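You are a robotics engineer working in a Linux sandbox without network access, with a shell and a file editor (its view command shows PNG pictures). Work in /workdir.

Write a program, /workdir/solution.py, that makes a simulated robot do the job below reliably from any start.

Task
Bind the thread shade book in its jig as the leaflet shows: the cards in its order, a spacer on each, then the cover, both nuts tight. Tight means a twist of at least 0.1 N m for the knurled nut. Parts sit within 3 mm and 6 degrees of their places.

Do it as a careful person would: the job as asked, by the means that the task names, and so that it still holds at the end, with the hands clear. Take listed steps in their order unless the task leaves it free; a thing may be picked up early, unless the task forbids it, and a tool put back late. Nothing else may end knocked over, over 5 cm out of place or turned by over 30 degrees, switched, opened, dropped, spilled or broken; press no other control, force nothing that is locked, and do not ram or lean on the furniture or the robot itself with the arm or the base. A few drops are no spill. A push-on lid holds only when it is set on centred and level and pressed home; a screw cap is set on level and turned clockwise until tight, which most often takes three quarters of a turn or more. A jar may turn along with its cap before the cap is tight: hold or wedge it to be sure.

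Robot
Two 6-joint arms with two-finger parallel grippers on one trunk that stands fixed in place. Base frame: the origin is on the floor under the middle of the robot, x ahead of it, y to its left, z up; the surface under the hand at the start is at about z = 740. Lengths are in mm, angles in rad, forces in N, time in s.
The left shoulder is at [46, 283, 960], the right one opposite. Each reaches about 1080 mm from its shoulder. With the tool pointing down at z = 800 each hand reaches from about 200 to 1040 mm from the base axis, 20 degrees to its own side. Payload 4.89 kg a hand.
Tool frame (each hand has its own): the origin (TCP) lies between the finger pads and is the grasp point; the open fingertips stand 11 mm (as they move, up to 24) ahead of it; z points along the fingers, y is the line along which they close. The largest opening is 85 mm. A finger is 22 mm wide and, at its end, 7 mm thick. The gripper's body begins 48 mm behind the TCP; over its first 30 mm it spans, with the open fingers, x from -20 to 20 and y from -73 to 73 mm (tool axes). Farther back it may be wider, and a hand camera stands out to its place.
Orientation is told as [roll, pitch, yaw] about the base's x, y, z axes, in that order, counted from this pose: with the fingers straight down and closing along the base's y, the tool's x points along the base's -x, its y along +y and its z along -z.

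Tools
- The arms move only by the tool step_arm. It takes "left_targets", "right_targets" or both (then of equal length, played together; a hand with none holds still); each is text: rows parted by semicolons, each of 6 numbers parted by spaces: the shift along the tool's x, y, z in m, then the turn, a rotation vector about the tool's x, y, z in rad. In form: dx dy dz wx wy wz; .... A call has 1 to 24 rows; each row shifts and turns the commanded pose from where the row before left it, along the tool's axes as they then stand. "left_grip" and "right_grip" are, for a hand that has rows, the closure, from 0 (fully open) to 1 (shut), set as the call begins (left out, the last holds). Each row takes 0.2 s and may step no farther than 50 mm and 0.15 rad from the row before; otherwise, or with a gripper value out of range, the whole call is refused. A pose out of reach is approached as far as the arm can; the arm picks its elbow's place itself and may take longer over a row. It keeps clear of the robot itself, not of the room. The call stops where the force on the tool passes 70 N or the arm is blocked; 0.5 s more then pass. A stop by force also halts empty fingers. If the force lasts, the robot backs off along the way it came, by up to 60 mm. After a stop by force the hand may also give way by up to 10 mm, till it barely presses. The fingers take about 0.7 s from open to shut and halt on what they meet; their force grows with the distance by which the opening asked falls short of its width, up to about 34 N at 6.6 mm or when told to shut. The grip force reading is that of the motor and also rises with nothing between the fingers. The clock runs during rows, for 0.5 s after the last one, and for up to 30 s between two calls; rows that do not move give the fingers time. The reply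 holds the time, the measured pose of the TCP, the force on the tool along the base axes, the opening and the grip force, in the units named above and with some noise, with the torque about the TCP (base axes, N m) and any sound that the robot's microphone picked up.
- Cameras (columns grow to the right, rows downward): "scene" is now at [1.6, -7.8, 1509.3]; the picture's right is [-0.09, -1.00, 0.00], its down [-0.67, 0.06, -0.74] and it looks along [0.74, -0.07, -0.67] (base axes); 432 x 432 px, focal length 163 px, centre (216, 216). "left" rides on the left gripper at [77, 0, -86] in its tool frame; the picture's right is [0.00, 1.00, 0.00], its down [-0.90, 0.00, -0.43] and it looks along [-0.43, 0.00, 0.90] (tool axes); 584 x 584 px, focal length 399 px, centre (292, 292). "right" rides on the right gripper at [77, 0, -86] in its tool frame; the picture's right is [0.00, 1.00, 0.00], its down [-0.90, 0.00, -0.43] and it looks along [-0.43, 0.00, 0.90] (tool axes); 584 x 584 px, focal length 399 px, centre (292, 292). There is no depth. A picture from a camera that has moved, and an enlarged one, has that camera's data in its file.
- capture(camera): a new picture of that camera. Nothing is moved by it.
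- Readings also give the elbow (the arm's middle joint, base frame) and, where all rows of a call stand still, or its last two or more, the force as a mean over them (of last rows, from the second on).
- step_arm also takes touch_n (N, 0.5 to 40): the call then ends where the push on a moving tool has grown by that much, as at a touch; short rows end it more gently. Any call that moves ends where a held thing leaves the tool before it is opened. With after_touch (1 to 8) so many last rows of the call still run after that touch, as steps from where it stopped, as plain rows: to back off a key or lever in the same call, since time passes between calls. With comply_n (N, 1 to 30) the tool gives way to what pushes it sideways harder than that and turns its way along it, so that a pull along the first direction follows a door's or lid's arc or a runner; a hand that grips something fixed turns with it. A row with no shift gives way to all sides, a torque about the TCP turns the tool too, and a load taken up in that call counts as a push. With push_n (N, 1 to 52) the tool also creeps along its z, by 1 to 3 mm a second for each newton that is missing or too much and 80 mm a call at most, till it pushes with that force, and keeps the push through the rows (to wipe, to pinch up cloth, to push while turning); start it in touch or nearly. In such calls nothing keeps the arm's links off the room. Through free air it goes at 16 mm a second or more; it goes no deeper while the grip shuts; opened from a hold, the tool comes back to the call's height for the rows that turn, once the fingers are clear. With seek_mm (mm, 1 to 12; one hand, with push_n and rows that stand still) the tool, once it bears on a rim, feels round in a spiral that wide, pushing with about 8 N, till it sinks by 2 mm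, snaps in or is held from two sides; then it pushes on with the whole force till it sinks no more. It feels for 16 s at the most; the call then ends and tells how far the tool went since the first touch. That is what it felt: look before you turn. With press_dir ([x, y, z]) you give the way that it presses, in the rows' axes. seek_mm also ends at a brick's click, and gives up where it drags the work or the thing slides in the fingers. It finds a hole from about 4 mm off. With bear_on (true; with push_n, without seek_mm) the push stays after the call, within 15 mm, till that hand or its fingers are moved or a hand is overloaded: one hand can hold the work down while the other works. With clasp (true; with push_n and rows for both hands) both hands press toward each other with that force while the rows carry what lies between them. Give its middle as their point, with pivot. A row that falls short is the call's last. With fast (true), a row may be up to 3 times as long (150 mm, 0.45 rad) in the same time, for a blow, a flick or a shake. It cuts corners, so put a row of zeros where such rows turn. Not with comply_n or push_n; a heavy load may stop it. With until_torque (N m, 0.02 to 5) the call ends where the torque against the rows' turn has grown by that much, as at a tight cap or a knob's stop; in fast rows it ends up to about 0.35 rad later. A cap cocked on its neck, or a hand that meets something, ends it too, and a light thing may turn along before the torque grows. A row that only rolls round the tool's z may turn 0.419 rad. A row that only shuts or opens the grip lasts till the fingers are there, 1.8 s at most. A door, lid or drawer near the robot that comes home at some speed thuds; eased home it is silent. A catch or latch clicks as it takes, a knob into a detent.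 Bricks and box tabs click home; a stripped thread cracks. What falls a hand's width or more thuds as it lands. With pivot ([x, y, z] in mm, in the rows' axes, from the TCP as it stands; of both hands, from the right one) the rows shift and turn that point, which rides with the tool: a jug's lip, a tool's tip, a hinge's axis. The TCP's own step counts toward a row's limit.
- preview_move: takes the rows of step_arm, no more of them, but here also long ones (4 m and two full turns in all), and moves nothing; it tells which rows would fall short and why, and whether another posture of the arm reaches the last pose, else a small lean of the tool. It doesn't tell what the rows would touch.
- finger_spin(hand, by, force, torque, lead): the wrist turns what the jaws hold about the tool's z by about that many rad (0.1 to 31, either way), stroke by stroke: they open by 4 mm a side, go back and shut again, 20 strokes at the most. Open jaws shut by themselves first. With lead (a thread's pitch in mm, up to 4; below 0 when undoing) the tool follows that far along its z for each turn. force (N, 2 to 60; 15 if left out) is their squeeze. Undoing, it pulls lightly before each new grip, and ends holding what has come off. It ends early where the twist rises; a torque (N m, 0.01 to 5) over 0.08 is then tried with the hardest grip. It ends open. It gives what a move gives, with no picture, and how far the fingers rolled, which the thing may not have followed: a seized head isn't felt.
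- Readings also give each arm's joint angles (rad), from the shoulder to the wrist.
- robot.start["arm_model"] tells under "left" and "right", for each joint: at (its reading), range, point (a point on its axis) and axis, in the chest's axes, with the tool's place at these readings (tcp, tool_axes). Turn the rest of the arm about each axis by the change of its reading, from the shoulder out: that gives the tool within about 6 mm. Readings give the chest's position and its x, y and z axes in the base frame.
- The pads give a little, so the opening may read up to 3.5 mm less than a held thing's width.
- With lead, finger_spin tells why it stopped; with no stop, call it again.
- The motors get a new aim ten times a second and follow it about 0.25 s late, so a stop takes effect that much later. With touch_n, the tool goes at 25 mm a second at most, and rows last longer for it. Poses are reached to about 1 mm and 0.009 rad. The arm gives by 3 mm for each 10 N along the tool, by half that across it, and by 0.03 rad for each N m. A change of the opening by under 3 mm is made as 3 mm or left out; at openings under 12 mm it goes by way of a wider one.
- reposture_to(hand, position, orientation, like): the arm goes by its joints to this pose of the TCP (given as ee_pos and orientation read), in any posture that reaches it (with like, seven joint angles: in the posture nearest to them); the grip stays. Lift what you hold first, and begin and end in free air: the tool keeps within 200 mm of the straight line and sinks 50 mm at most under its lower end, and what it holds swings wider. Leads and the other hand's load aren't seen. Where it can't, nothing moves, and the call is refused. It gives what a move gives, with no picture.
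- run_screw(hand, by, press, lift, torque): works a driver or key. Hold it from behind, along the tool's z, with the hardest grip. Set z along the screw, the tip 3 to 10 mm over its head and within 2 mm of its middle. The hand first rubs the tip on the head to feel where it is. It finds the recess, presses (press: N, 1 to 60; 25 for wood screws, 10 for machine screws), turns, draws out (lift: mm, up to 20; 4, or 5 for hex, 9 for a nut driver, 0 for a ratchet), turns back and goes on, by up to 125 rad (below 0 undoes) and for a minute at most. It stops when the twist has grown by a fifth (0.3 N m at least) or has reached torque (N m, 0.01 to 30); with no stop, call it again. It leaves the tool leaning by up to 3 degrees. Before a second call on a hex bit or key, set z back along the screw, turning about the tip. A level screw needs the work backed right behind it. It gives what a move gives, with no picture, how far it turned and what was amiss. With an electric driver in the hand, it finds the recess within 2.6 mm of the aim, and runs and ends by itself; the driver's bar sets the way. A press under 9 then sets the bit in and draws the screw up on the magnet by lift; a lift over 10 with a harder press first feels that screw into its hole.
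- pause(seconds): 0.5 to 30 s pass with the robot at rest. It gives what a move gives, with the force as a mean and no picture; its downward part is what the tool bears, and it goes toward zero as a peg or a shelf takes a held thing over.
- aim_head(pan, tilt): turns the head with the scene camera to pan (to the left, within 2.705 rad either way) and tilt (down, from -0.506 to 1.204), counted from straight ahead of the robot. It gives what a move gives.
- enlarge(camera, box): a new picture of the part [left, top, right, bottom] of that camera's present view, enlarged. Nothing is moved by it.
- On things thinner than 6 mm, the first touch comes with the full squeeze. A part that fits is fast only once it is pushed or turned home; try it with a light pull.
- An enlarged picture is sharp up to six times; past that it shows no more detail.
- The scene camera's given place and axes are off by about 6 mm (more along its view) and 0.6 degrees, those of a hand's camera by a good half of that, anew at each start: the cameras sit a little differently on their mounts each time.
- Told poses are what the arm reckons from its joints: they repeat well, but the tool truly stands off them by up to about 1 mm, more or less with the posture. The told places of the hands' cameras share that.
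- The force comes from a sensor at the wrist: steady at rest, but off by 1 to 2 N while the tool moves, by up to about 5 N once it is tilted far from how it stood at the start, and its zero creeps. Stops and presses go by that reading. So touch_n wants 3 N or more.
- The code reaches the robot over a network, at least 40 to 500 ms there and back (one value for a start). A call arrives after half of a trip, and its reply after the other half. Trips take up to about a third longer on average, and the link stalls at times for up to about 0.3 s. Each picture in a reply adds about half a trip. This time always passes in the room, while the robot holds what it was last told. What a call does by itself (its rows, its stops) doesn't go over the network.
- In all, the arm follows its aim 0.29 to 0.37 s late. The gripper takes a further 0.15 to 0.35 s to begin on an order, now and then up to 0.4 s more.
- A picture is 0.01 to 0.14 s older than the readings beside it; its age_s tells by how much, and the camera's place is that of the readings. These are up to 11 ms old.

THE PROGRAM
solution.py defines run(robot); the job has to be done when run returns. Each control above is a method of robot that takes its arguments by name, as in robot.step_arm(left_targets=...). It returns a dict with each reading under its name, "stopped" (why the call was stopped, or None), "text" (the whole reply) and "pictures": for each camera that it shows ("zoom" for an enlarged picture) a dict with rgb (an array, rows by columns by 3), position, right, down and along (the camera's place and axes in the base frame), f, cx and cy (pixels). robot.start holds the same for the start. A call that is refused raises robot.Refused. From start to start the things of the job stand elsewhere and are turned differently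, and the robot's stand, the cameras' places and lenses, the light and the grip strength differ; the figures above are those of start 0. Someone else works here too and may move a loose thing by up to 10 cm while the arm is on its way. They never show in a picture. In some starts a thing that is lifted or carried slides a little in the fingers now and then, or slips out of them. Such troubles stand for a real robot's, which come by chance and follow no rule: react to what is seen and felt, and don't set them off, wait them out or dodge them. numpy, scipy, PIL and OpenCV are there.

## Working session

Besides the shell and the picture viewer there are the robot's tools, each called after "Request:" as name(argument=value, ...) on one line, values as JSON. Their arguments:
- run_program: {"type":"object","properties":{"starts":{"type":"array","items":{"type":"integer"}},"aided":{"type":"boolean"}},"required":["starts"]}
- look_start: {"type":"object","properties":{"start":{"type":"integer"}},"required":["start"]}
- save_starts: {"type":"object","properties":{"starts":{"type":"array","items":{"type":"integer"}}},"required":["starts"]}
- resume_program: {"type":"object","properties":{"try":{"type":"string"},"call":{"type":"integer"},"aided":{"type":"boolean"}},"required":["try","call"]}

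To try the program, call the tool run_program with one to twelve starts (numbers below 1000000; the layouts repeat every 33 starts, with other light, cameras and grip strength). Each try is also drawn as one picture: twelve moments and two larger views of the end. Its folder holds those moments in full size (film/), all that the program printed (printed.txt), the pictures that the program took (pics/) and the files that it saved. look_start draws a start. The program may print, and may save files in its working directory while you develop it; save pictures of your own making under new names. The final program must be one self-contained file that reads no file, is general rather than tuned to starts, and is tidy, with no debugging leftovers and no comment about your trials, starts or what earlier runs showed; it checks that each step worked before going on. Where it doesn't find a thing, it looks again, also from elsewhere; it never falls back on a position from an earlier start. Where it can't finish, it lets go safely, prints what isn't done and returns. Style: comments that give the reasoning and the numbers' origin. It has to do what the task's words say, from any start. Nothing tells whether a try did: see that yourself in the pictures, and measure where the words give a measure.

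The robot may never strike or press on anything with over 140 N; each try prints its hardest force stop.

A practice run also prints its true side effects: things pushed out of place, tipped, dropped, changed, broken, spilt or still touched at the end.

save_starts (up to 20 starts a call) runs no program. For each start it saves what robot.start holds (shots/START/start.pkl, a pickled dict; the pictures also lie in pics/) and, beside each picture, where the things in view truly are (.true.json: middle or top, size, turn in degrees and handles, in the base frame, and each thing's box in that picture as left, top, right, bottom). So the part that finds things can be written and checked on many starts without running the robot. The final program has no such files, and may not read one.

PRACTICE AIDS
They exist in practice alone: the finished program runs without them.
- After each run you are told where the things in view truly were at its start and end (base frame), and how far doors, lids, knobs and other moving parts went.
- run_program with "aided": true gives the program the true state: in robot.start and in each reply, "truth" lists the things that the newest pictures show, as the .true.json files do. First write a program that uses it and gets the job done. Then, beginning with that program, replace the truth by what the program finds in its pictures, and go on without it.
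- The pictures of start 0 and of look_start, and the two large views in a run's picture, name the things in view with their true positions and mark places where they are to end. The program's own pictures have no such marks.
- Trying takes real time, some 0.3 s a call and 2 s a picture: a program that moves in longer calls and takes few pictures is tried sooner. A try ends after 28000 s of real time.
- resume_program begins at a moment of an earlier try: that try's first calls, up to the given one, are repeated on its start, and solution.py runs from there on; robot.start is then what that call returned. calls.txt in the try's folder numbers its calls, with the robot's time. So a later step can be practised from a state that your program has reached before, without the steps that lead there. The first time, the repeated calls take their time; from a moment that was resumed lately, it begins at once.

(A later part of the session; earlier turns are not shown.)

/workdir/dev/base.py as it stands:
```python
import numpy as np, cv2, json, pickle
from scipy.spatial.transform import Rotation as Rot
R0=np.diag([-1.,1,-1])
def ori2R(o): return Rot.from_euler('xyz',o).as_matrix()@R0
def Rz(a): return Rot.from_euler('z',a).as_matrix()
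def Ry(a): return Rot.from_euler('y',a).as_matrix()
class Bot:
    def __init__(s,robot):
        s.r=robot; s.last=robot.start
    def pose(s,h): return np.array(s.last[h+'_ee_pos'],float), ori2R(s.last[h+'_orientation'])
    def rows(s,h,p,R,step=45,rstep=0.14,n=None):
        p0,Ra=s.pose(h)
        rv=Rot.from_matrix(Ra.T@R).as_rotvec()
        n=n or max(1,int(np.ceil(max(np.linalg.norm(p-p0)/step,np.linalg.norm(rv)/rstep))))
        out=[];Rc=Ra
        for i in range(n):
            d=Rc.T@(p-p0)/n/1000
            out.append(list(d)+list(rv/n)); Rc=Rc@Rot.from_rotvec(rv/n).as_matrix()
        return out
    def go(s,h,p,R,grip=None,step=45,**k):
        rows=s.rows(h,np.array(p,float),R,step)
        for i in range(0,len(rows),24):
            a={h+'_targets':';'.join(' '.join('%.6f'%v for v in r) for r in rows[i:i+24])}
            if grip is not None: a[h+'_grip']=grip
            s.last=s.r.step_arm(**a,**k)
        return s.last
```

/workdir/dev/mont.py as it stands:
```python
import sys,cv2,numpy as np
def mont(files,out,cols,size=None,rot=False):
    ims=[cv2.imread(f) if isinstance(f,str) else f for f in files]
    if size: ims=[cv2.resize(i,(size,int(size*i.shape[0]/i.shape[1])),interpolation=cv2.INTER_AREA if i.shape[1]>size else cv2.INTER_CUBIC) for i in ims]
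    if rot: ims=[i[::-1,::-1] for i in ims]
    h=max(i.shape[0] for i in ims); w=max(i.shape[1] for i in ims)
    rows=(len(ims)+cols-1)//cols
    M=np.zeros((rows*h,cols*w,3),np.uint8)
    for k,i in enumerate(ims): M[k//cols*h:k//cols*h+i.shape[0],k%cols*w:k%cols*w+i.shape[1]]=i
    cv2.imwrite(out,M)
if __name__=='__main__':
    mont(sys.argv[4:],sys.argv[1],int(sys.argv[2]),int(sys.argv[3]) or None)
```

View /tmp/m.png

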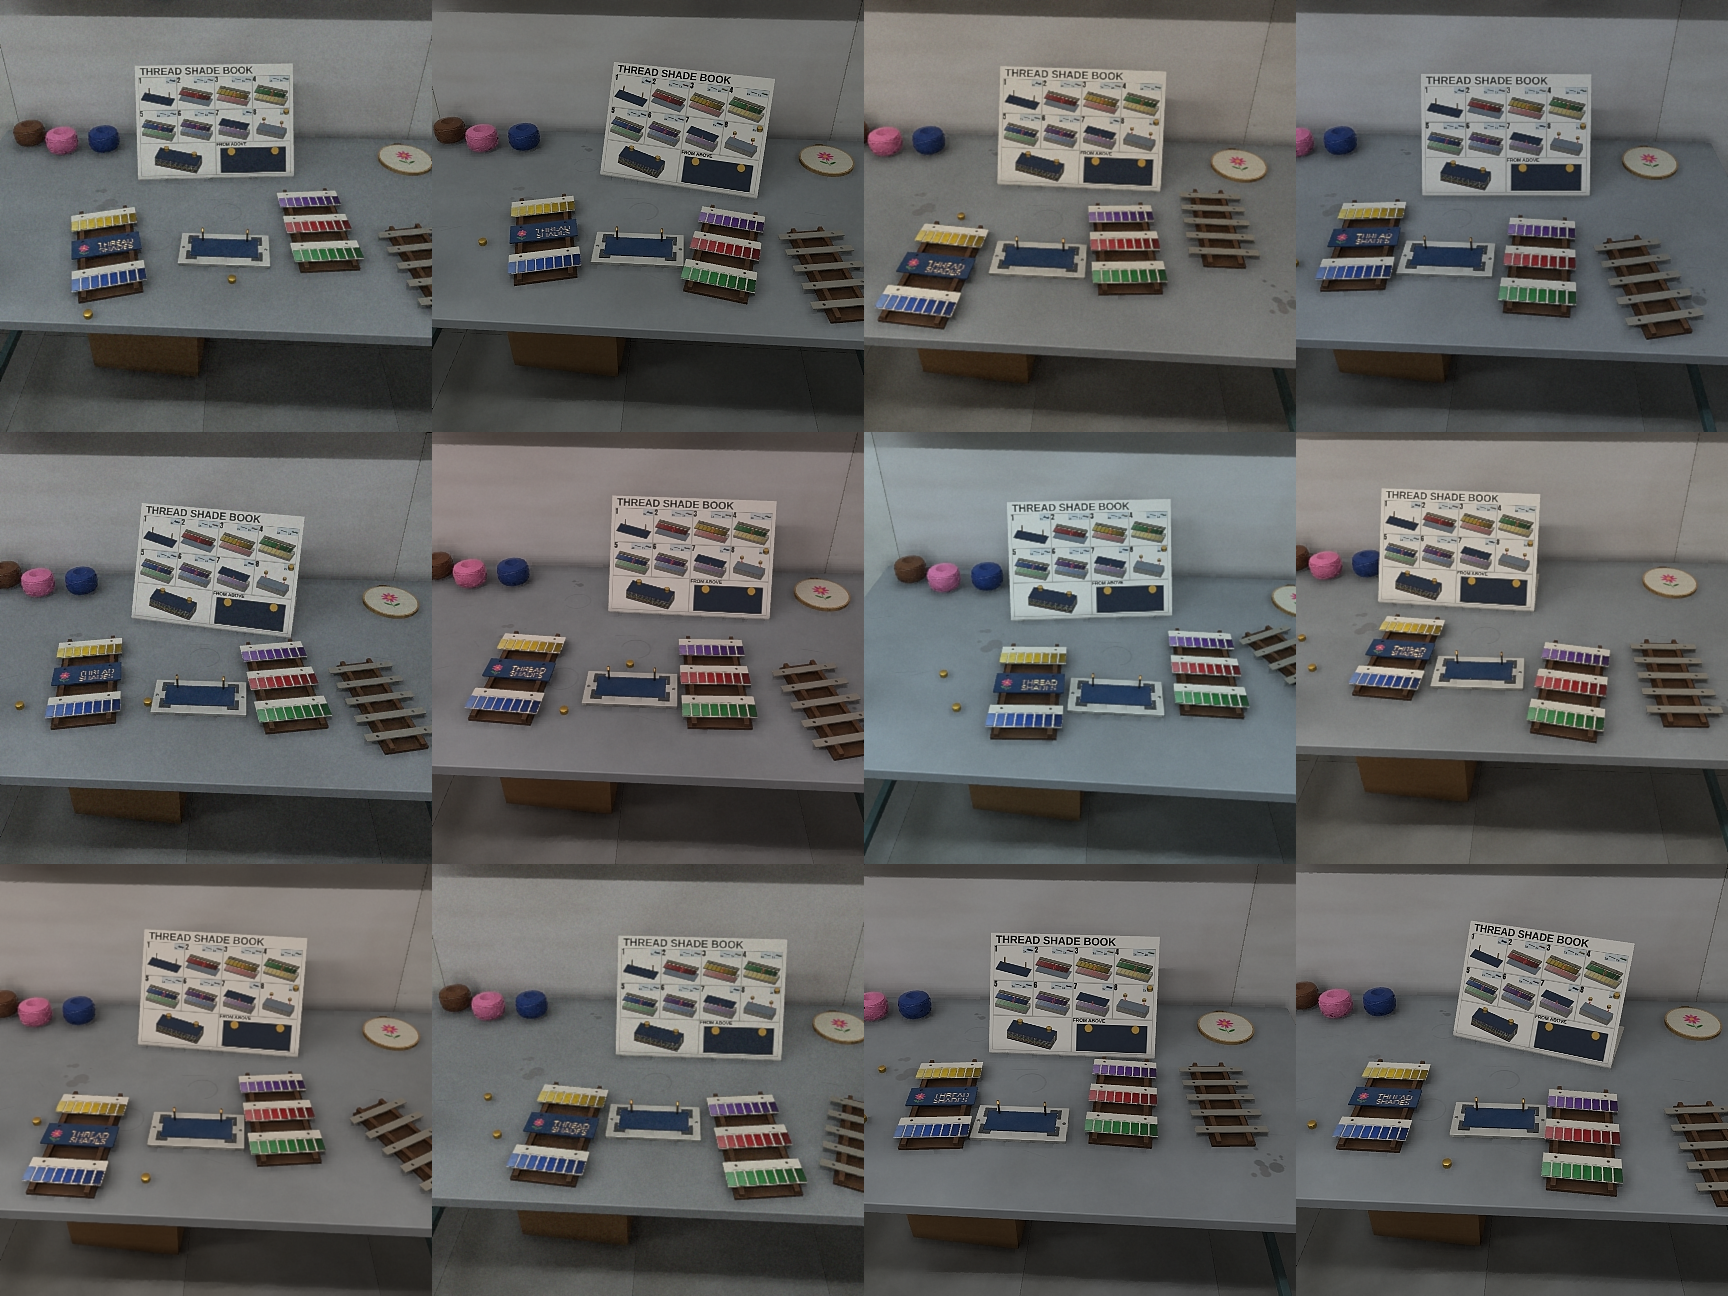

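```bash
cd /workdir; cat > dev/kin.py <<'E'
import numpy as np, pickle, json
from scipy.spatial.transform import Rotation as Rot
R0=np.diag([-1.,1,-1])
def Rz(a): return Rot.from_euler('z',a).as_matrix()
def span(h,p,R):
    """shoulder-to-wrist distance needed"""
    sg=1 if h=='left' else -1
    base=np.array([60,420*sg,960.])
    a=R[:,2]; W=p-242*a-base
    r=np.hypot(W[0],W[1]); ang=np.arctan2(W[1],W[0])+sg*np.arcsin(134/r)
    u=np.array([np.cos(ang),np.sin(ang),0]); n=np.array([-u[1],u[0],0])
    d=np.cross(a,n); d/=np.linalg.norm(d)
    if d@u<0: d=-d
    w=W-100*d
    return np.hypot(w@u,w[2])
def grasp(c,yaw,phi,theta,s,camside):
    # long axis e points to +y at yaw 0, f points away from robot
    Rp=Rz(yaw)
    R=Rp@Rot.from_euler('x',phi).as_matrix()@Rot.from_euler('y',-theta).as_matrix()@Rz(-camside*np.pi/2)@R0
    g=c+Rp[:,1]*s
    return g-R[:,2]*14,R
if __name__=='__main__':
    d=pickle.load(open('shots/0/start.pkl','rb'))['arm_model']
    for h in d:
        P=np.array(d[h]['point']); A=np.array(d[h]['axis']); n=A[1]
        pr=lambda v:np.linalg.norm(v-n*(v@n))
        print(h,pr(P[3]-P[1]),pr(P[4]-P[3]),(P[5]-P[0])@n,(P[6]-P[5])@A[5],(np.array(d[h]['tcp'])-P[5])@A[6])
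    L={}
    for s in range(40):
        for c in ('scene','left','right'):
            for t in json.load(open(f'shots/{s}/pics/000_{c}.true.json'))['things']:
                k=(t['name'],round(t['centre'][0]/8),round(t['centre'][1]/8))
                l=L.setdefault(s%33,[])
                if not any(o['name']==t['name'] and np.linalg.norm(np.array(o['centre'])-t['centre'])<8 for o in l): l.append(t)
    pickle.dump(L,open('dev/layouts.pkl','wb'))
    for s in range(33):
        T=L[s]; out=[]
        J=[t for t in T if t['name']=='back board']
        for t in T:
            n=t['name']
            if 'rest' in n or 'board' in n: continue
            c=np.array(t['centre'],float); yaw=np.radians(t['yaw']+90)
            if 'nut' in n:
                v=min(span(h,c+[0,0,16],R0) for h in('left','right'))
                if v>810: out.append(f'nut {v:.0f}')
                continue
            h='left' if n.split()[0] in('blue','yellow','stitched') else 'right'
            v0=span(h,*grasp(c,yaw,0,0,0,1))
            v=min(span(h,*grasp(c,yaw,np.radians(ph),0,0,1)) for ph in range(-30,31,10))
            if v0>810: out.append(f'{n.split()[0]} {v0:.0f}/{v:.0f}')
        j=''
        if J:
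            c=np.array(J[0]['centre'],float); c[2]=800
            j=f"jig {c[0]:.0f},{c[1]:.0f} L {span('left',*grasp(c+[21,0,0],0,0,0,0,1)):.0f} R "+' '.join(f"{span('right',*grasp(c+[21,0,0],0,np.radians(ph),0,0,1)):.0f}" for ph in (0,20,30,40))
            j+=' postR '+' '.join(f"{span(h,c+[21,-50,10],R0):.0f}" for h in('left','right'))
        print(s,j,'|',', '.join(out))
E
python3 dev/kin.py
```

```text
left 425.0406013756284 392.02910578028605 -133.98357000000001 100.09342 -242.06088999999997
right 424.99113135077283 391.94562055752095 134.00748000000002 -100.03100000000002 241.97022
0 jig 811,80 L 739 R 816 769 749 733 postR 760 789 | yellow 826/795, spine 820/811
1 jig 861,30 L 806 R 833 792 775 761 postR 828 810 | purple 905/893
2 jig 861,80 L 785 R 858 813 795 780 postR 805 833 | yellow 820/782, purple 840/781
3 jig 811,130 L 720 R 844 794 773 756 postR 739 815 | spine 839/825, purple 868/835, spine 889/876
4  | purple 825/772
5 jig 811,80 L 739 R 816 769 749 733 postR 760 789 | purple 853/836
6 jig 811,80 L 739 R 816 769 749 733 postR 760 789 | purple 833/800
7 jig 811,-20 L 784 R 765 726 710 697 postR 810 743 | spine 822/771, purple 856/834, spine 867/818
8 jig 861,130 L 767 R 885 837 817 801 postR 785 858 | yellow 850/850, purple 811/752, nut 811
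9  | purple 854/830
10 jig 811,30 L 761 R 789 746 728 714 postR 784 765 | 
11 jig 811,180 L 704 R 874 821 798 780 postR 720 843 | red 816/763, purple 902/854, spine 851/845
12  | 
13 jig 811,130 L 720 R 844 794 773 756 postR 739 815 | purple 832/778
14  | yellow 844/842, purple 867/851, nut 812
15 jig 811,-20 L 784 R 765 726 710 697 postR 810 743 | nut 899
16 jig 811,80 L 739 R 816 769 749 733 postR 760 789 | purple 837/799, nut 840
17  | yellow 877/874, purple 813/751, nut 834
18  | 
19 jig 811,80 L 739 R 816 769 749 733 postR 760 789 | 
20 jig 811,130 L 720 R 844 794 773 756 postR 739 815 | purple 852/826, nut 816
21 jig 861,80 L 785 R 858 813 795 780 postR 805 833 | purple 823/778, nut 928
22 jig 811,-20 L 784 R 765 726 710 697 postR 810 743 | spine 820/808
23 jig 811,180 L 704 R 874 821 798 780 postR 720 843 | purple 902/873
24 jig 811,30 L 761 R 789 746 728 714 postR 784 765 | 
25 jig 861,130 L 767 R 885 837 817 801 postR 785 858 | purple 854/808
26 jig 811,80 L 739 R 816 769 749 733 postR 760 789 | purple 821/768
27 jig 811,80 L 739 R 816 769 749 733 postR 760 789 | yellow 812/793
28 jig 811,130 L 720 R 844 794 773 756 postR 739 815 | yellow 814/784, spine 817/817, purple 815/758, spine 867/867
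29 jig 811,80 L 739 R 816 769 749 733 postR 760 789 | spine 817/812
30 jig 811,180 L 704 R 874 821 798 780 postR 720 843 | purple 855/832, nut 862
31  | 
32 jig 861,80 L 785 R 858 813 795 780 postR 805 833 | purple 830/812, spine 852/837
```

```bash
cd /workdir; cat dev/base.py > solution.py; cat >> solution.py <<'E'
def Rx(a): return Rot.from_euler('x',a).as_matrix()
def run(robot):
    b=Bot(robot)
    def st(h,rows,**k):
        b.last=robot.step_arm(**{h+'_targets':';'.join(' '.join('%.6f'%v for v in r) for r in rows)},**k); return b.last
    def show(h,tag=''):
        r=b.last; print(tag,r['clock'],r[h+'_ee_pos'],r[h+'_orientation'],r[h+'_force'],r[h+'_finger_gap'],r[h+'_grasp_force'],r['stopped'])
    b.go('right',[600,-480,1050],R0)
    b.go('left',[680,80,850],R0); show('left','go')
    for d in [0,0,.2,.2,.2,.5,.5,-.2,-.2,-.5,-.5,1,-1,3,-3]:
        st('left',[[0,d/1000,0,0,0,0]]); show('left',d)
    for d in [.002,.002,.005,-.002,-.002,-.005]:
        st('left',[[0,0,0,0,0,d]]); show('left',d)
    for g in [0,0.2,0.32,0.6,0.8,1]:
        b.go('left',[680,80,775],R0,grip=g); st('left',[[0]*6]*3); show('left','g%.2f'%g)
        st('left',[[0,0,.002,0,0,0]]*14,touch_n=4); show('left','touch'); 
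        if g==0: print(b.last['text'])
    b.go('left',[680,80,880],R0,grip=0)
    # views of jig
    def view(h,tgt,dist,R,zoom=None):
        al=R@np.array([-0.4313,0,0.9022]); c=np.array(tgt)-al*dist
        p=c-R@np.array([77,0,-86.])
        b.go(h,p,R); show(h,'view'); robot.capture(camera=h)
        if zoom: robot.enlarge(camera=h,box=[292-zoom,292-zoom,292+zoom,292+zoom])
    view('left',[820,80,760],220,R0)
    view('left',[820,80,760],220,Rz(1.57)@R0)
    view('left',[820,80,760],220,Rz(-1.57)@R0)
    view('left',[820,80,760],220,Ry(0.4)@R0)
    view('left',[820,80,760],220,Ry(-0.4)@R0)
    view('left',[832,130,775],190,Ry(-0.6)@R0,60)
    b.go('left',[780,200,900],R0)
    view('left',[800,278,760],200,Ry(0.43)@R0)
    view('left',[893,294,760],230,Ry(0.2)@R0)
    view('left',[790,230,755],200,Ry(-0.6)@R0,100)
    view('left',[959,461,746],200,Rz(0.5)@Ry(-0.6)@R0,50)
    b.go('left',[700,450,1000],R0)
    view('right',[788,-362,760],200,Ry(0.43)@R0)
    view('right',[788,-400,760],200,Ry(-0.6)@R0,100)
    b.go('right',[750,-200,950],R0)
    view('right',[811,-89,760],220,Ry(0.3)@R0)
    view('right',[1090,40,860],330,Ry(-0.9)@R0)
E
```

```text
(no output)
```

Request:
run_program(starts=[0])

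```text
start 0: the program ran to its end; ended at 93 s after 77 calls; force stops 0; side effects: none; picture: runs/006_start0/film.png
truly, at the start (base frame, mm): red shade card middle [811.0, -89.0, 761.0], turned -87.0 degrees; spine spacer middle [788.0, -362.0, 760.0], turned -76.0 degrees; yellow shade card middle [987.0, 310.0, 761.0], turned -80.0 degrees; spine spacer middle [836.0, -349.0, 760.0], turned -76.0 degrees; green shade card middle [716.0, -94.0, 761.0], turned -87.0 degrees; spine spacer middle [885.0, -337.0, 760.0], turned -76.0 degrees; blue shade card middle [800.0, 278.0, 761.0], turned -80.0 degrees; spine spacer middle [933.0, -324.0, 760.0], turned -76.0 degrees; purple shade card middle [906.0, -84.0, 761.0], turned -87.0 degrees; spine spacer middle [982.0, -312.0, 760.0], turned -76.0 degrees; stitched cover middle [893.0, 294.0, 761.0], turned -80.0 degrees; knurled nut middle [959.0, 461.0, 746.0], turned -82.0 degrees; knurled nut middle [901.0, 171.0, 746.0], turned -98.0 degrees; spacer rest middle [885.0, -337.0, 749.0], turned -76.0 degrees; right card rest middle [811.0, -89.0, 749.0], turned -87.0 degrees; back board middle [811.0, 80.0, 770.0], turned -90.0 degrees
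truly, at the end (base frame, mm): red shade card middle [811.0, -89.0, 761.0], turned -87.0 degrees; spine spacer middle [788.0, -362.0, 760.0], turned -76.0 degrees; yellow shade card middle [987.0, 310.0, 761.0], turned -80.0 degrees; spine spacer middle [836.0, -349.0, 760.0], turned -76.0 degrees; green shade card middle [716.0, -94.0, 761.0], turned -87.0 degrees; spine spacer middle [885.0, -337.0, 760.0], turned -76.0 degrees; blue shade card middle [800.0, 278.0, 761.0], turned -80.0 degrees; spine spacer middle [933.0, -324.0, 760.0], turned -76.0 degrees; purple shade card middle [906.0, -84.0, 761.0], turned -87.0 degrees; stitched cover middle [893.0, 294.0, 761.0], turned -80.0 degrees; knurled nut middle [959.0, 461.0, 746.0], turned -82.0 degrees; back board middle [811.0, 80.0, 770.0], turned -90.0 degrees; right card rest middle [811.0, -89.0, 749.0], turned -87.0 degrees; left card rest middle [893.0, 294.0, 749.0], turned -80.0 degrees; shade book leaflet middle [1172.0, 145.0, 873.0], turned -94.0 degrees; spacer rest middle [885.0, -337.0, 749.0], turned -76.0 degrees
s line, as far along as the tool got
g0.32 35.2 [679.8, 80.3, 775.0] [0.0, 0.004, 0.0] [0.0, -0.8, 0.2] 58.3 0.1 None
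touch 37.7 [679.9, 80.1, 759.9] [0.0, 0.002, 0.0] [0.2, -0.6, 1.3] 58.3 0.1 stopped in row 10 (left hand): the force on the tool changed by as much as was asked; the commanded pose now lies on the row's line, as far along as the tool got
g0.60 40.4 [679.9, 80.1, 774.5] [-0.002, -0.005, 0.0] [0.2, -0.2, 0.4] 34.3 0.0 None
touch 42.5 [680.0, 80.1, 763.9] [0.0, -0.005, 0.0] [0.1, -0.5, 1.3] 34.3 0.1 stopped in row 8 (left hand): the force on the tool changed by as much as was asked; the commanded pose now lies on the row's line, as far along as the tool got
g0.80 45.1 [679.9, 80.1, 775.0] [0.0, 0.003, 0.0] [-0.2, -0.5, 0.0] 17.3 0.0 None
touch 47.1 [680.1, 80.3, 765.0] [0.0, 0.003, 0.0] [-0.8, 0.1, 1.5] 17.3 0.0 stopped in row 7 (left hand): the force on the tool changed by as much as was asked; the commanded pose now lies on the row's line, as far along as the tool got
g1.00 49.7 [679.7, 79.2, 775.3] [0.0, 0.003, 0.0] [0.5, -0.6, -0.3] 0.0 24.6 None
touch 51.7 [679.8, 79.2, 764.5] [0.0, 0.003, 0.0] [0.1, -0.9, 0.9] 0.0 24.4 stopped in row 7 (left hand): the force on the tool changed by as much as was asked; the commanded pose now lies on the row's line, as far along as the tool got
view 54.2 [803.1, 79.6, 871.6] [0.007, 0.007, 0.0] [-0.1, -0.5, 0.0] 85.3 0.1 None
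view 57.3 [819.3, 62.5, 873.0] [-0.002, 0.003, 1.574] [0.1, 0.0, 0.3] 85.3 0.2 None
view 60.1 [820.2, 77.0, 872.6] [0.003, 0.005, 2.796] [0.0, -0.3, 0.3] 85.3 0.0 None
view 64.0 [838.6, 80.1, 871.5] [0.133, 0.31, 0.833] [0.1, -1.0, 0.5] 85.3 0.1 None
view 66.4 [759.6, 79.3, 856.5] [-0.002, -0.396, 0.0] [0.2, 0.2, 0.3] 85.3 0.2 None
view 67.7 [778.9, 130.6, 843.1] [0.002, -0.6, -0.002] [-0.1, 0.3, -0.6] 85.3 0.1 None
view 71.2 [830.0, 276.6, 850.3] [-0.004, 0.429, 0.0] [-0.2, -0.8, 0.7] 85.3 0.0 None
view 72.5 [896.4, 296.1, 882.7] [0.0, 0.204, 0.002] [0.6, -0.1, 0.4] 85.3 0.0 None
view 74.7 [728.4, 228.7, 827.4] [0.0, -0.599, 0.003] [0.0, 0.6, 0.2] 85.3 0.1 None
view 76.9 [906.0, 432.2, 818.1] [-0.002, -0.6, 0.496] [-1.0, 0.5, 0.4] 85.3 0.1 None
view 82.2 [818.6, -362.2, 850.7] [0.003, 0.43, 0.002] [-1.1, 0.2, -0.9] 85.3 0.2 None
view 85.4 [727.8, -399.1, 832.3] [-0.005, -0.597, 0.002] [1.4, -0.2, 3.2] 85.3 0.0 None
view 89.8 [826.5, -88.3, 873.3] [0.002, 0.297, 0.003] [-0.5, 0.4, 0.0] 85.3 0.1 None
view 93.2 [884.2, 40.9, 939.9] [0.002, -0.897, 0.002] [2.4, -0.2, 3.9] 85.3 0.1 None
```

```bash
cd /workdir; cut -c1-130 runs/006_start0/printed.txt | head -52; ls runs/006_start0/pics | grep png
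```

```text
go 3.9 [679.7, 80.0, 849.8] [0.002, 0.002, -0.002] [0.2, -0.4, 0.5] 85.3 0.1 None
0 4.7 [679.9, 80.3, 850.0] [0.0, -0.002, 0.0] [0.4, -0.7, 0.5] 85.3 0.0 None
0 5.5 [679.9, 80.3, 850.1] [0.0, -0.002, 0.0] [0.1, -0.9, 0.1] 85.3 0.0 None
0.2 6.4 [679.9, 80.3, 850.0] [0.0, -0.002, 0.0] [0.1, -0.7, 0.3] 85.3 0.2 None
0.2 7.2 [679.6, 81.3, 850.0] [0.0, -0.002, 0.0] [0.2, -0.6, 0.3] 85.3 0.0 None
0.2 8.1 [679.6, 81.2, 850.0] [0.0, -0.002, 0.0] [0.1, -0.4, 0.4] 85.3 0.0 None
0.5 8.9 [679.6, 81.2, 850.0] [0.0, -0.002, 0.0] [-0.2, -0.6, 0.4] 85.3 0.0 None
0.5 9.7 [680.1, 82.3, 850.1] [0.0, -0.002, 0.0] [-0.2, -0.3, 0.1] 85.3 0.0 None
-0.2 10.6 [680.1, 82.2, 850.1] [0.0, -0.002, 0.0] [0.0, -0.7, 0.2] 85.3 0.1 None
-0.2 11.4 [680.1, 82.2, 850.1] [0.0, -0.002, 0.0] [0.0, -0.4, 0.1] 85.3 0.0 None
-0.5 12.2 [680.1, 81.1, 850.0] [0.0, -0.002, 0.0] [0.0, -0.5, 0.1] 85.3 0.1 None
-0.5 13.1 [680.1, 81.1, 850.0] [0.0, -0.002, 0.0] [0.0, -0.3, 0.5] 85.3 0.1 None
1 13.9 [680.1, 81.1, 850.0] [0.0, -0.002, 0.0] [0.1, -0.2, 0.3] 85.3 0.1 None
-1 14.7 [680.1, 81.1, 850.0] [0.0, -0.002, 0.0] [-0.3, -0.2, 0.0] 85.3 0.0 None
3 15.6 [680.1, 83.7, 849.9] [0.0, -0.002, 0.0] [0.2, -0.5, 0.1] 85.3 0.0 None
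-3 16.4 [679.5, 80.6, 849.9] [0.0, -0.002, 0.0] [-0.1, -0.4, 0.2] 85.3 0.1 None
0.002 17.2 [679.5, 80.7, 850.0] [0.0, -0.002, 0.0] [-0.1, -0.2, 0.5] 85.3 0.0 None
0.002 18.1 [679.5, 80.7, 850.0] [0.0, -0.002, 0.0] [0.0, -0.3, 0.1] 85.3 0.1 None
0.005 18.9 [679.5, 80.7, 850.0] [0.0, -0.002, -0.009] [-0.1, -0.6, 0.7] 85.3 0.1 None
-0.002 19.7 [679.5, 80.7, 850.0] [0.0, -0.002, -0.009] [0.0, -0.3, 0.4] 85.3 0.2 None
-0.002 20.6 [679.5, 80.7, 850.0] [0.0, -0.002, -0.009] [-0.3, -0.7, 0.5] 85.3 0.1 None
-0.005 21.4 [679.5, 80.7, 850.0] [0.0, -0.002, 0.0] [-0.5, -0.4, 0.7] 85.3 0.0 None
g0.00 23.7 [680.0, 79.6, 775.1] [0.0, 0.004, 0.0] [1.2, -0.3, 0.6] 85.3 0.0 None
touch 27.1 [680.4, 79.6, 751.4] [0.0, 0.002, 0.0] [0.6, -0.6, 0.3] 85.3 0.1 stopped in row 14 (left hand): the force on the tool c
clock: 27.1
left_ee_pos: [680.4, 79.6, 751.4]
left_orientation: [0.0, 0.002, 0.0]
left_force: [0.6, -0.6, 0.3]
left_wrist_torque: [0.05, 0.06, 0.02]
left_finger_gap: 85.3
left_grasp_force: 0.1
left_joint angles: [0.311, 0.798, 0.0, 1.506, 2.302, 1.571, 0.311]
left_elbow: [348.1, 319.9, 1257.1]
right_ee_pos: [599.7, -480.1, 1049.9]
right_orientation: [0.0, 0.0, 0.0]
right_force: [0.2, 0.1, 0.0]
right_wrist_torque: [-0.01, 0.05, 0.0]
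right_finger_gap: 85.3
right_grasp_force: 0.0
right_joint angles: [-0.36, 0.105, 0.0, 1.698, 1.805, 1.571, -0.36]
right_elbow: [104.0, -428.9, 1383.2]
left joints allow a turn about the tool's z of: [3.316, -2.618]
chest position: [0.0, -0.1, 959.9]
chest axes: [[1.0, 0.0, 0.0], [0.0, 1.0, 0.0], [0.0, 0.0, 1.0]]
head pan, tilt: [-0.089, 0.735]
stopped in row 14 (left hand): the force on the tool changed by as much as was asked; the commanded pose now lies on the row's lin
g0.20 29.7 [679.6, 80.5, 775.2] [0.0, 0.004, 0.0] [-0.1, -0.4, -0.4] 68.3 0.1 None
touch 32.6 [680.0, 80.5, 757.3] [0.0, 0.002, 0.0] [0.9, -0.2, 0.1] 68.3 0.1 stopped in row 11 (left hand): the force on the tool c
g0.32 35.2 [679.8, 80.3, 775.0] [0.0, 0.004, 0.0] [0.0, -0.8, 0.2] 58.3 0.1 None
touch 37.7 [679.9, 80.1, 759.9] [0.0, 0.002, 0.0] [0.2, -0.6, 1.3] 58.3 0.1 stopped in row 10 (left hand): the force on the tool c
g0.60 40.4 [679.9, 80.1, 774.5] [-0.002, -0.005, 0.0] [0.2, -0.2, 0.4] 34.3 0.0 None
touch 42.5 [680.0, 80.1, 763.9] [0.0, -0.005, 0.0] [0.1, -0.5, 1.3] 34.3 0.1 stopped in row 8 (left hand): the force on the tool c
000_left.png
000_right.png
000_scene.png
053_left.png
056_left.png
058_left.png
061_left.png
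063_left.png
065_left.png
066_zoom.png
070_left.png
072_left.png
074_left.png
076_zoom.png
078_left.png
079_zoom.png
083_right.png
085_right.png
086_zoom.png
090_right.png
092_right.png
```

```bash
cd /workdir/runs/006_start0/pics; python3 /workdir/dev/mont.py /tmp/m.png 3 0 066_zoom.png 076_zoom.png 079_zoom.png 086_zoom.png 083_right.png 070_left.png; python3 -c "
import cv2
i=cv2.imread('092_right.png')[::-1,::-1]; cv2.imwrite('/tmp/l.png',cv2.resize(i[100:500,20:584],None,fx=2,fy=2,interpolation=cv2.INTER_CUBIC))"
```

```text
(no output)
```

View /tmp/m.png

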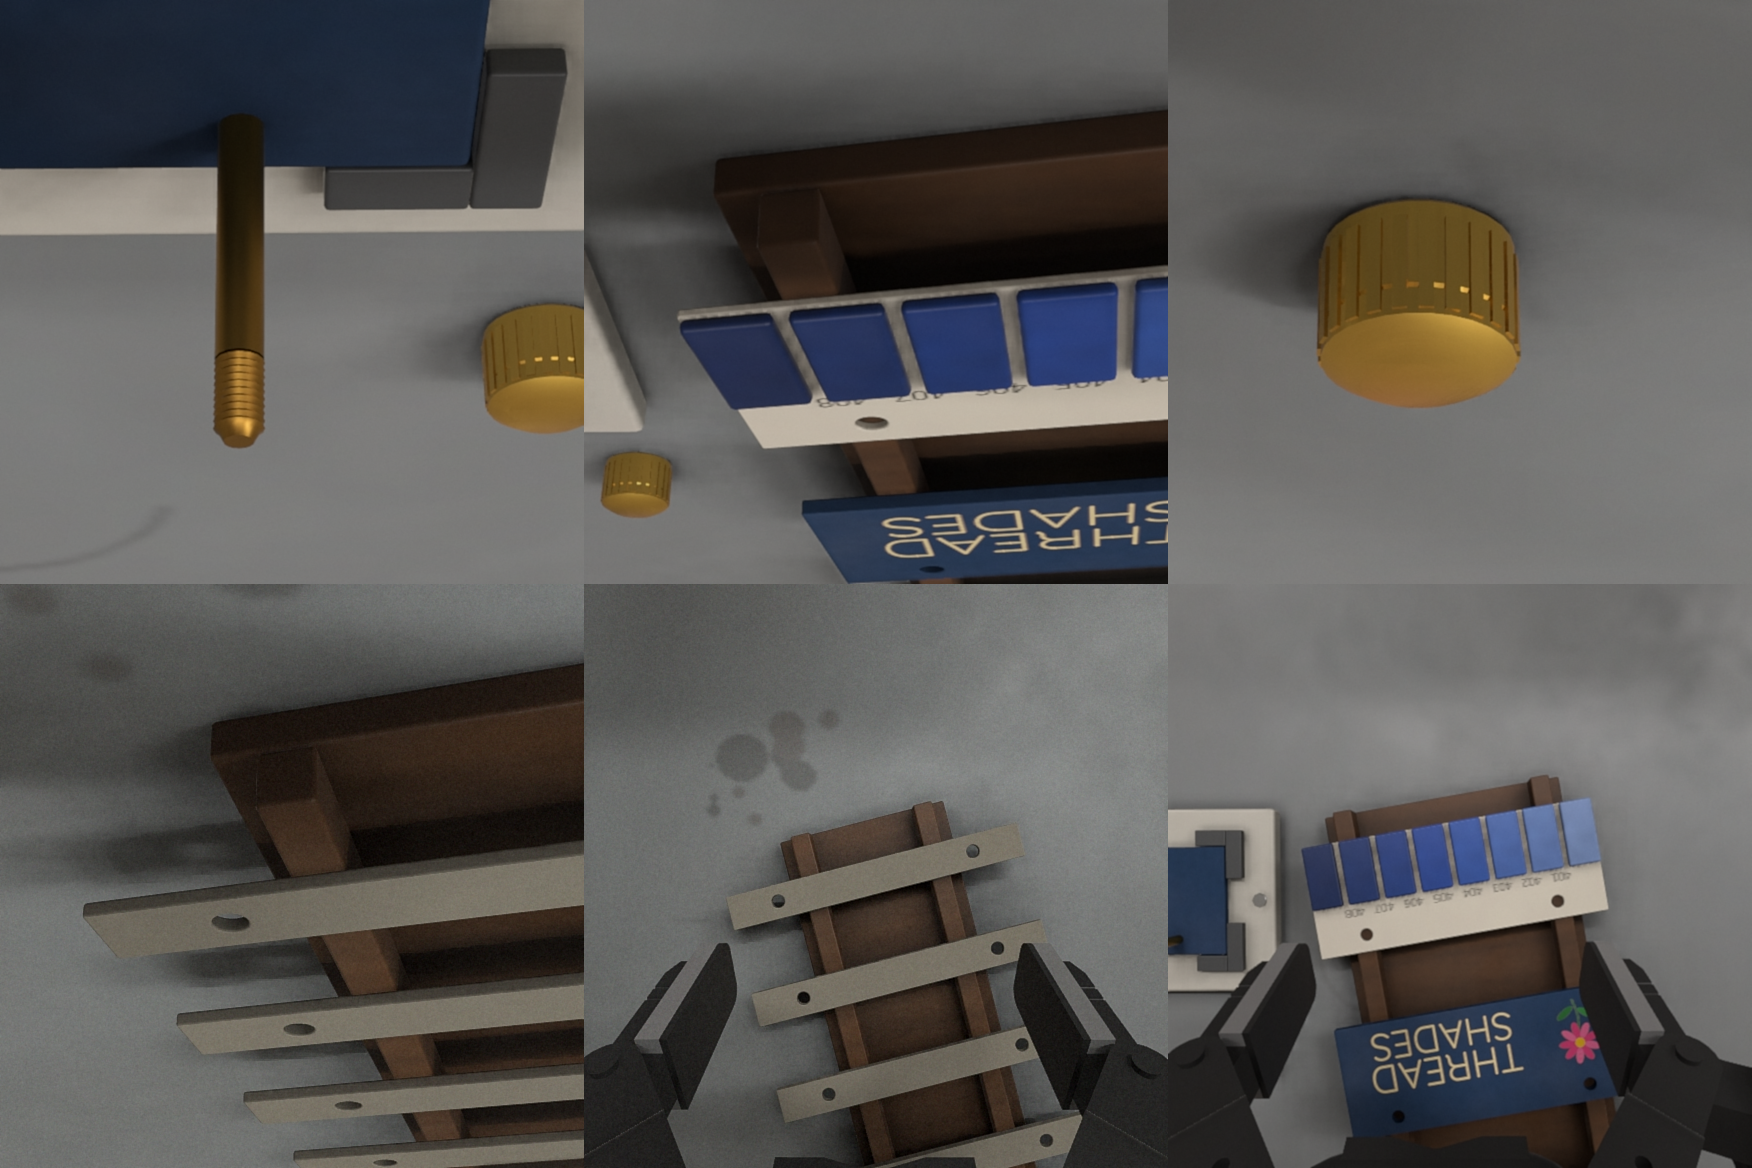

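View /tmp/l.png

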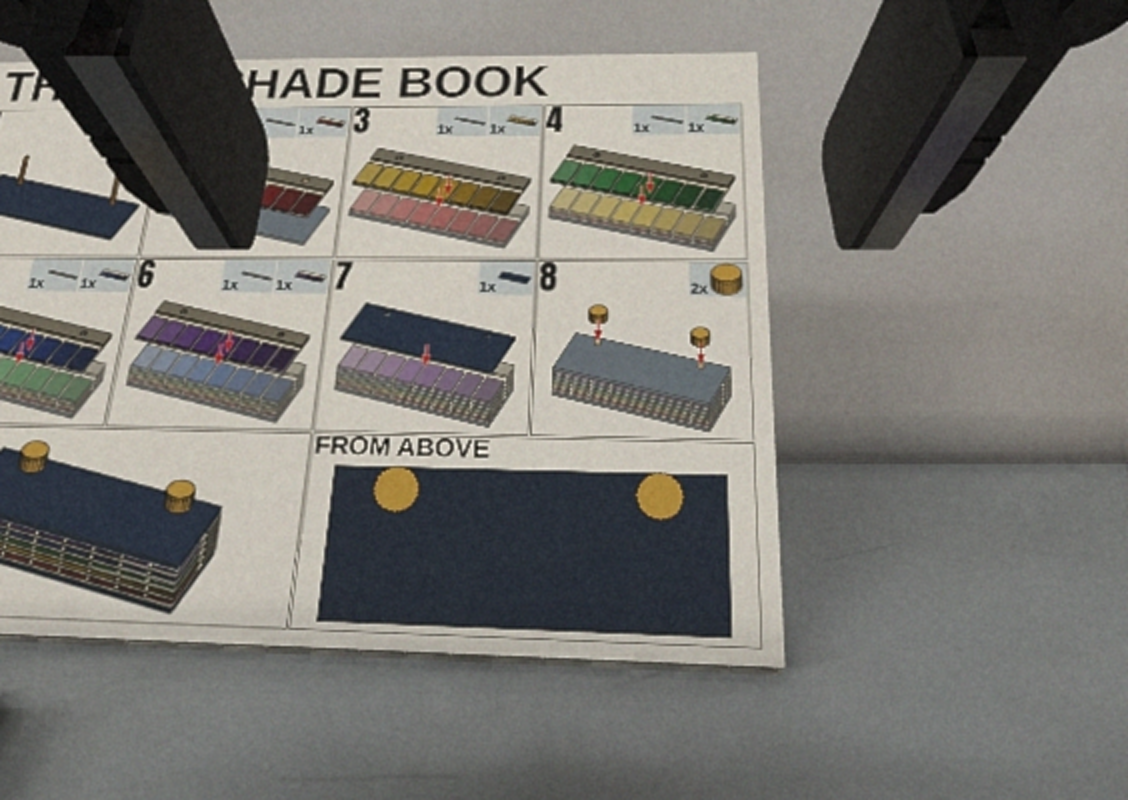

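```bash
cd /workdir; cat > dev/base2.py <<'E'
import numpy as np, cv2, json, pickle
from scipy.spatial.transform import Rotation as Rot
R0=np.diag([-1.,1,-1])
def ori2R(o): return Rot.from_euler('xyz',o).as_matrix()@R0
def Rz(a): return Rot.from_euler('z',a).as_matrix()
def Ry(a): return Rot.from_euler('y',a).as_matrix()
def Rx(a): return Rot.from_euler('x',a).as_matrix()
def rv(R): return Rot.from_matrix(R).as_rotvec()
def tip(w): return 25.0-(57.15-np.sqrt(57.15**2-(w/2-5.6)**2))
class Arm:
    def __init__(s,robot,h):
        s.r=robot; s.h=h; s.last=robot.start; s.p,s.R=s.meas()
    def meas(s): return np.array(s.last[s.h+'_ee_pos'],float), ori2R(s.last[s.h+'_orientation'])
    def path(s,way,gap=None,step=45,rstep=0.14,hold=0,**k):
        rows=[]
        for p,R in way:
            p=np.array(p,float); w=rv(s.R.T@R)
            n=max(1,int(np.ceil(max(np.linalg.norm(p-s.p)/step,np.linalg.norm(w)/rstep)-1e-6)))
            Rc=s.R
            for i in range(n):
                rows.append(list(Rc.T@(p-s.p)/n/1000)+list(w/n)); Rc=Rc@Rot.from_rotvec(w/n).as_matrix()
            s.p,s.R=p,R
        rows+=[[0]*6]*hold
        for i in range(0,len(rows),24):
            a={s.h+'_targets':';'.join(' '.join('%.7f'%v for v in r) for r in rows[i:i+24])}
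            if gap is not None: a[s.h+'_grip']=float(np.clip(1-gap/85.3,0,1))
            s.last=s.r.step_arm(**a,**k)
            if s.last['stopped']: s.p=s.meas()[0]; break
        return s.last
    def go(s,p,R=None,**k): return s.path([(p,s.R if R is None else R)],**k)
    def grip(s,gap): return s.go(s.p,gap=gap)
    def show(s,tag=''):
        r=s.last;h=s.h;p,R=s.meas()
        print(tag,r['clock'],r[h+'_ee_pos'],'dp',np.round(p-s.p,1),'dr',np.round(rv(R@s.R.T)*1000,1),'F',r[h+'_force'],r[h+'_finger_gap'],r[h+'_grasp_force'],(r['stopped'] or '')[:90])
    def cap(s): return s.r.capture(camera=s.h)['pictures'][s.h]
E
cat dev/base2.py > solution.py; cat >> solution.py <<'E'
def run(robot):
    L=Arm(robot,'left'); Rr=Arm(robot,'right')
    rng=np.random.default_rng(0)
    Rr.go([600,-480,1000],R0)
    B=Rz(np.pi/2)@R0
    L.go([780,100,880],B); L.show('go')
    for fin,rf in [(0.5,0),(1.5,0.005),(3,0.012),(3,0.025),(6,0.05)]:
        for i in range(6):
            p=np.array([780,100,880])+rng.normal(size=3)*5; R=Rot.from_rotvec(rng.normal(size=3)*0.02).as_matrix()@B
            L.path([(p+[0,0,fin],Rz(rf)@R),(p+[0,0,fin],Rz(rf)@R),(p,R)]); L.show(f'{fin} {rf}')
            if i<2: L.go(p); L.show('   hold')
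    # grasp blue card
    def grasp(A,c,yaw,phi,side,w,below,under):
        R=Rz(yaw)@Rx(phi)@Rz(-side*np.pi/2)@R0
        p=np.array([c[0],c[1],under-below+11*abs(np.sin(phi))])-R[:,2]*tip(w)
        A.go(p+[0,0,60],R,gap=w+14); A.cap()
        A.go(p,R,step=10,touch_n=5); A.show('down')
        A.grip(0); A.show('grip'); A.cap()
        A.go(p+[0,0,45],R,step=15); A.show('lift'); A.cap()
        return p,R
    p,R=grasp(L,[800,278],np.radians(10),0,-1,58,3,759)
    L.go([811,80,p[2]+45],B); L.show('over'); L.cap()
    L.go(p+[0,0,45],R); L.go(p,R,step=10,touch_n=5); L.show('back'); L.grip(72); L.go(p+[0,0,80]); L.go([600,480,950],R0,gap=85.3)
    for c,yaw,w in (([811,-89],3,58),([788,-362],14,17)):
        Rr.go([750,-250,900])
        p,R=grasp(Rr,c,np.radians(yaw),np.radians(30),1,w,4,759)
        q=np.array([811+(21 if w<20 else 0),80,0])+Rz(-np.radians(yaw))@(p-[c[0],c[1],0])+[0,0,45]
        Rr.go(q,Rz(-np.radians(yaw))@R); Rr.show('over'); Rr.cap()
        Rr.go(p+[0,0,45],R); Rr.go(p,R,step=10,touch_n=5); Rr.show('back'); Rr.grip(w+14); Rr.go(p+[0,0,80])
E
```

```text
(no output)
```

Request:
run_program(starts=[0])

```text
start 0: the program ran to its end; ended at 113 s after 84 calls; force stops 0; side effects: none; picture: runs/007_start0/film.png
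truly, at the start (base frame, mm): red shade card middle [811.0, -89.0, 761.0], turned -87.0 degrees; spine spacer middle [788.0, -362.0, 760.0], turned -76.0 degrees; yellow shade card middle [987.0, 310.0, 761.0], turned -80.0 degrees; spine spacer middle [836.0, -349.0, 760.0], turned -76.0 degrees; green shade card middle [716.0, -94.0, 761.0], turned -87.0 degrees; spine spacer middle [885.0, -337.0, 760.0], turned -76.0 degrees; blue shade card middle [800.0, 278.0, 761.0], turned -80.0 degrees; spine spacer middle [933.0, -324.0, 760.0], turned -76.0 degrees; purple shade card middle [906.0, -84.0, 761.0], turned -87.0 degrees; spine spacer middle [982.0, -312.0, 760.0], turned -76.0 degrees; stitched cover middle [893.0, 294.0, 761.0], turned -80.0 degrees; knurled nut middle [959.0, 461.0, 746.0], turned -82.0 degrees; knurled nut middle [901.0, 171.0, 746.0], turned -98.0 degrees; spacer rest middle [885.0, -337.0, 749.0], turned -76.0 degrees; right card rest middle [811.0, -89.0, 749.0], turned -87.0 degrees; back board middle [811.0, 80.0, 770.0], turned -90.0 degrees
truly, at the end (base frame, mm): red shade card middle [811.0, -89.0, 761.0], turned -87.0 degrees; spine spacer middle [788.0, -362.0, 760.0], turned -76.0 degrees; yellow shade card middle [987.0, 310.0, 761.0], turned -80.0 degrees; spine spacer middle [836.0, -349.0, 760.0], turned -76.0 degrees; green shade card middle [716.0, -94.0, 761.0], turned -87.0 degrees; spine spacer middle [885.0, -337.0, 760.0], turned -76.0 degrees; blue shade card middle [800.0, 278.0, 761.0], turned -80.0 degrees; spine spacer middle [933.0, -324.0, 760.0], turned -76.0 degrees; purple shade card middle [906.0, -84.0, 761.0], turned -87.0 degrees; spine spacer middle [982.0, -312.0, 760.0], turned -76.0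 degrees; stitched cover middle [893.0, 294.0, 761.0], turned -80.0 degrees; spacer rest middle [885.0, -337.0, 749.0], turned -76.0 degrees; right card rest middle [811.0, -89.0, 749.0], turned -87.0 degrees; left card rest middle [893.0, 294.0, 749.0], turned -80.0 degrees; hooped cloth middle [1215.0, -419.0, 745.0], turned -88.0 degrees
2  1.5] F [0.6, -0.3, 0.7] 85.3 0.0 
3 0.025 41.0 [768.7, 106.6, 881.4] dp [ 0.5  0.5 -0.3] dr [ 2.5  3.6 -0.4] F [-0.3, -0.8, 0.3] 85.3 0.0 
6 0.05 42.3 [781.9, 98.5, 869.7] dp [ 0.3  0.3 -0.8] dr [ 2.3  2.1 -2.4] F [-0.1, -0.6, 0.8] 85.3 0.2 
   hold 43.1 [781.9, 98.5, 869.9] dp [ 0.3  0.3 -0.6] dr [ 2.3  2.1 -2.4] F [0.0, -0.9, 0.8] 85.3 0.1 
6 0.05 44.3 [779.2, 101.0, 875.3] dp [ 0.6  0.6 -0.5] dr [ 0.2  0.4 -0.1] F [0.2, -0.2, -0.1] 85.3 0.0 
   hold 45.2 [778.8, 100.8, 875.5] dp [ 0.2  0.4 -0.3] dr [ 0.2  0.4 -0.1] F [0.1, -0.2, 0.3] 85.3 0.2 
6 0.05 46.4 [782.1, 99.3, 873.5] dp [ 0.6 -0.2 -0.6] dr [ 1.   3.9 -0.3] F [-0.2, -0.3, 0.7] 85.3 0.0 
6 0.05 47.6 [777.7, 99.6, 889.0] dp [ 0.4  0.8 -0.1] dr [-2.9  1.4 -0.1] F [0.1, -0.2, 0.1] 85.3 0.0 
6 0.05 48.9 [788.2, 104.6, 885.5] dp [-0.   0.   0.2] dr [-1.   2.7 -2.2] F [0.3, -0.6, 0.3] 85.3 0.0 
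6 0.05 50.1 [783.3, 99.2, 873.0] dp [ 0.2 -0.   0.4] dr [ 2.3  1.6 -1.4] F [-0.5, -0.7, -0.1] 85.3 0.0 
down 56.5 [800.6, 278.1, 775.8] dp [ 0.6  0.1 -0.2] dr [ 2.1 -0.6 -3.3] F [-0.6, -1.0, 0.1] 72.4 0.0 
grip 58.3 [800.6, 278.1, 775.8] dp [ 0.6  0.1 -0.2] dr [ 2.1 -0.6 -3.3] F [-0.7, -0.9, -0.1] 58.1 33.5 
lift 59.7 [800.3, 278.2, 821.2] dp [0.3 0.2 0.2] dr [ 2.1 -0.6 -3.3] F [-0.2, -0.2, 0.1] 58.1 33.7 
over 61.6 [811.1, 80.0, 821.0] dp [0.1 0.  0. ] dr [ 2.   5.  -1.8] F [0.2, 0.1, 0.1] 58.1 34.2 
back 65.8 [800.2, 278.3, 775.8] dp [ 0.2  0.3 -0.2] dr [ 2.5 -2.6 -1.3] F [0.1, -0.2, 0.3] 58.1 33.7 
down 81.3 [811.6, -99.4, 778.0] dp [ 0.1 -0.4  0.2] dr [ 1.2  3.5 -1.6] F [-0.2, -0.8, 0.8] 72.4 0.1 
grip 83.3 [811.6, -99.5, 777.8] dp [ 0.1 -0.5 -0. ] dr [ 1.2  3.5 -1.6] F [-0.1, -0.7, 0.9] 58.1 33.6 
lift 84.7 [811.3, -99.5, 822.7] dp [-0.2 -0.5 -0.1] dr [ 1.2  3.5 -1.6] F [-0.1, -0.5, -0.4] 58.1 33.3 
over 86.2 [811.2, 70.8, 822.7] dp [ 0.2  0.8 -0.1] dr [-1.6 -0.   1.8] F [0.8, -1.0, 0.2] 58.1 33.6 
back 91.8 [811.3, -98.3, 777.7] dp [-0.2  0.7 -0.1] dr [ 0.4  0.  -0.6] F [-0.7, 0.4, 2.8] 58.1 33.2 
down 100.1 [790.8, -373.9, 781.2] dp [-0.2  0.2 -0.9] dr [-2.   1.3 -2.6] F [0.3, -0.5, 0.7] 30.8 0.1 
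grip 101.4 [790.8, -373.9, 781.3] dp [-0.2  0.2 -0.8] dr [-2.   1.3 -2.6] F [0.2, -0.6, 1.2] 16.7 34.5 
lift 102.7 [790.6, -373.6, 826.3] dp [-0.4  0.5 -0.8] dr [-2.   1.3 -2.6] F [0.0, -0.4, 0.4] 16.7 33.9 
over 105.6 [831.5, 68.7, 825.6] dp [-0.5  1.2 -1.5] dr [1.4 1.7 2.8] F [-0.2, -1.1, 1.1] 16.7 33.5 
back 110.8 [791.2, -374.3, 781.4] dp [ 0.2 -0.2 -0.7] dr [ 2.5  4.2 -1.5] F [0.4, -0.4, 0.1] 16.7 33.4
```

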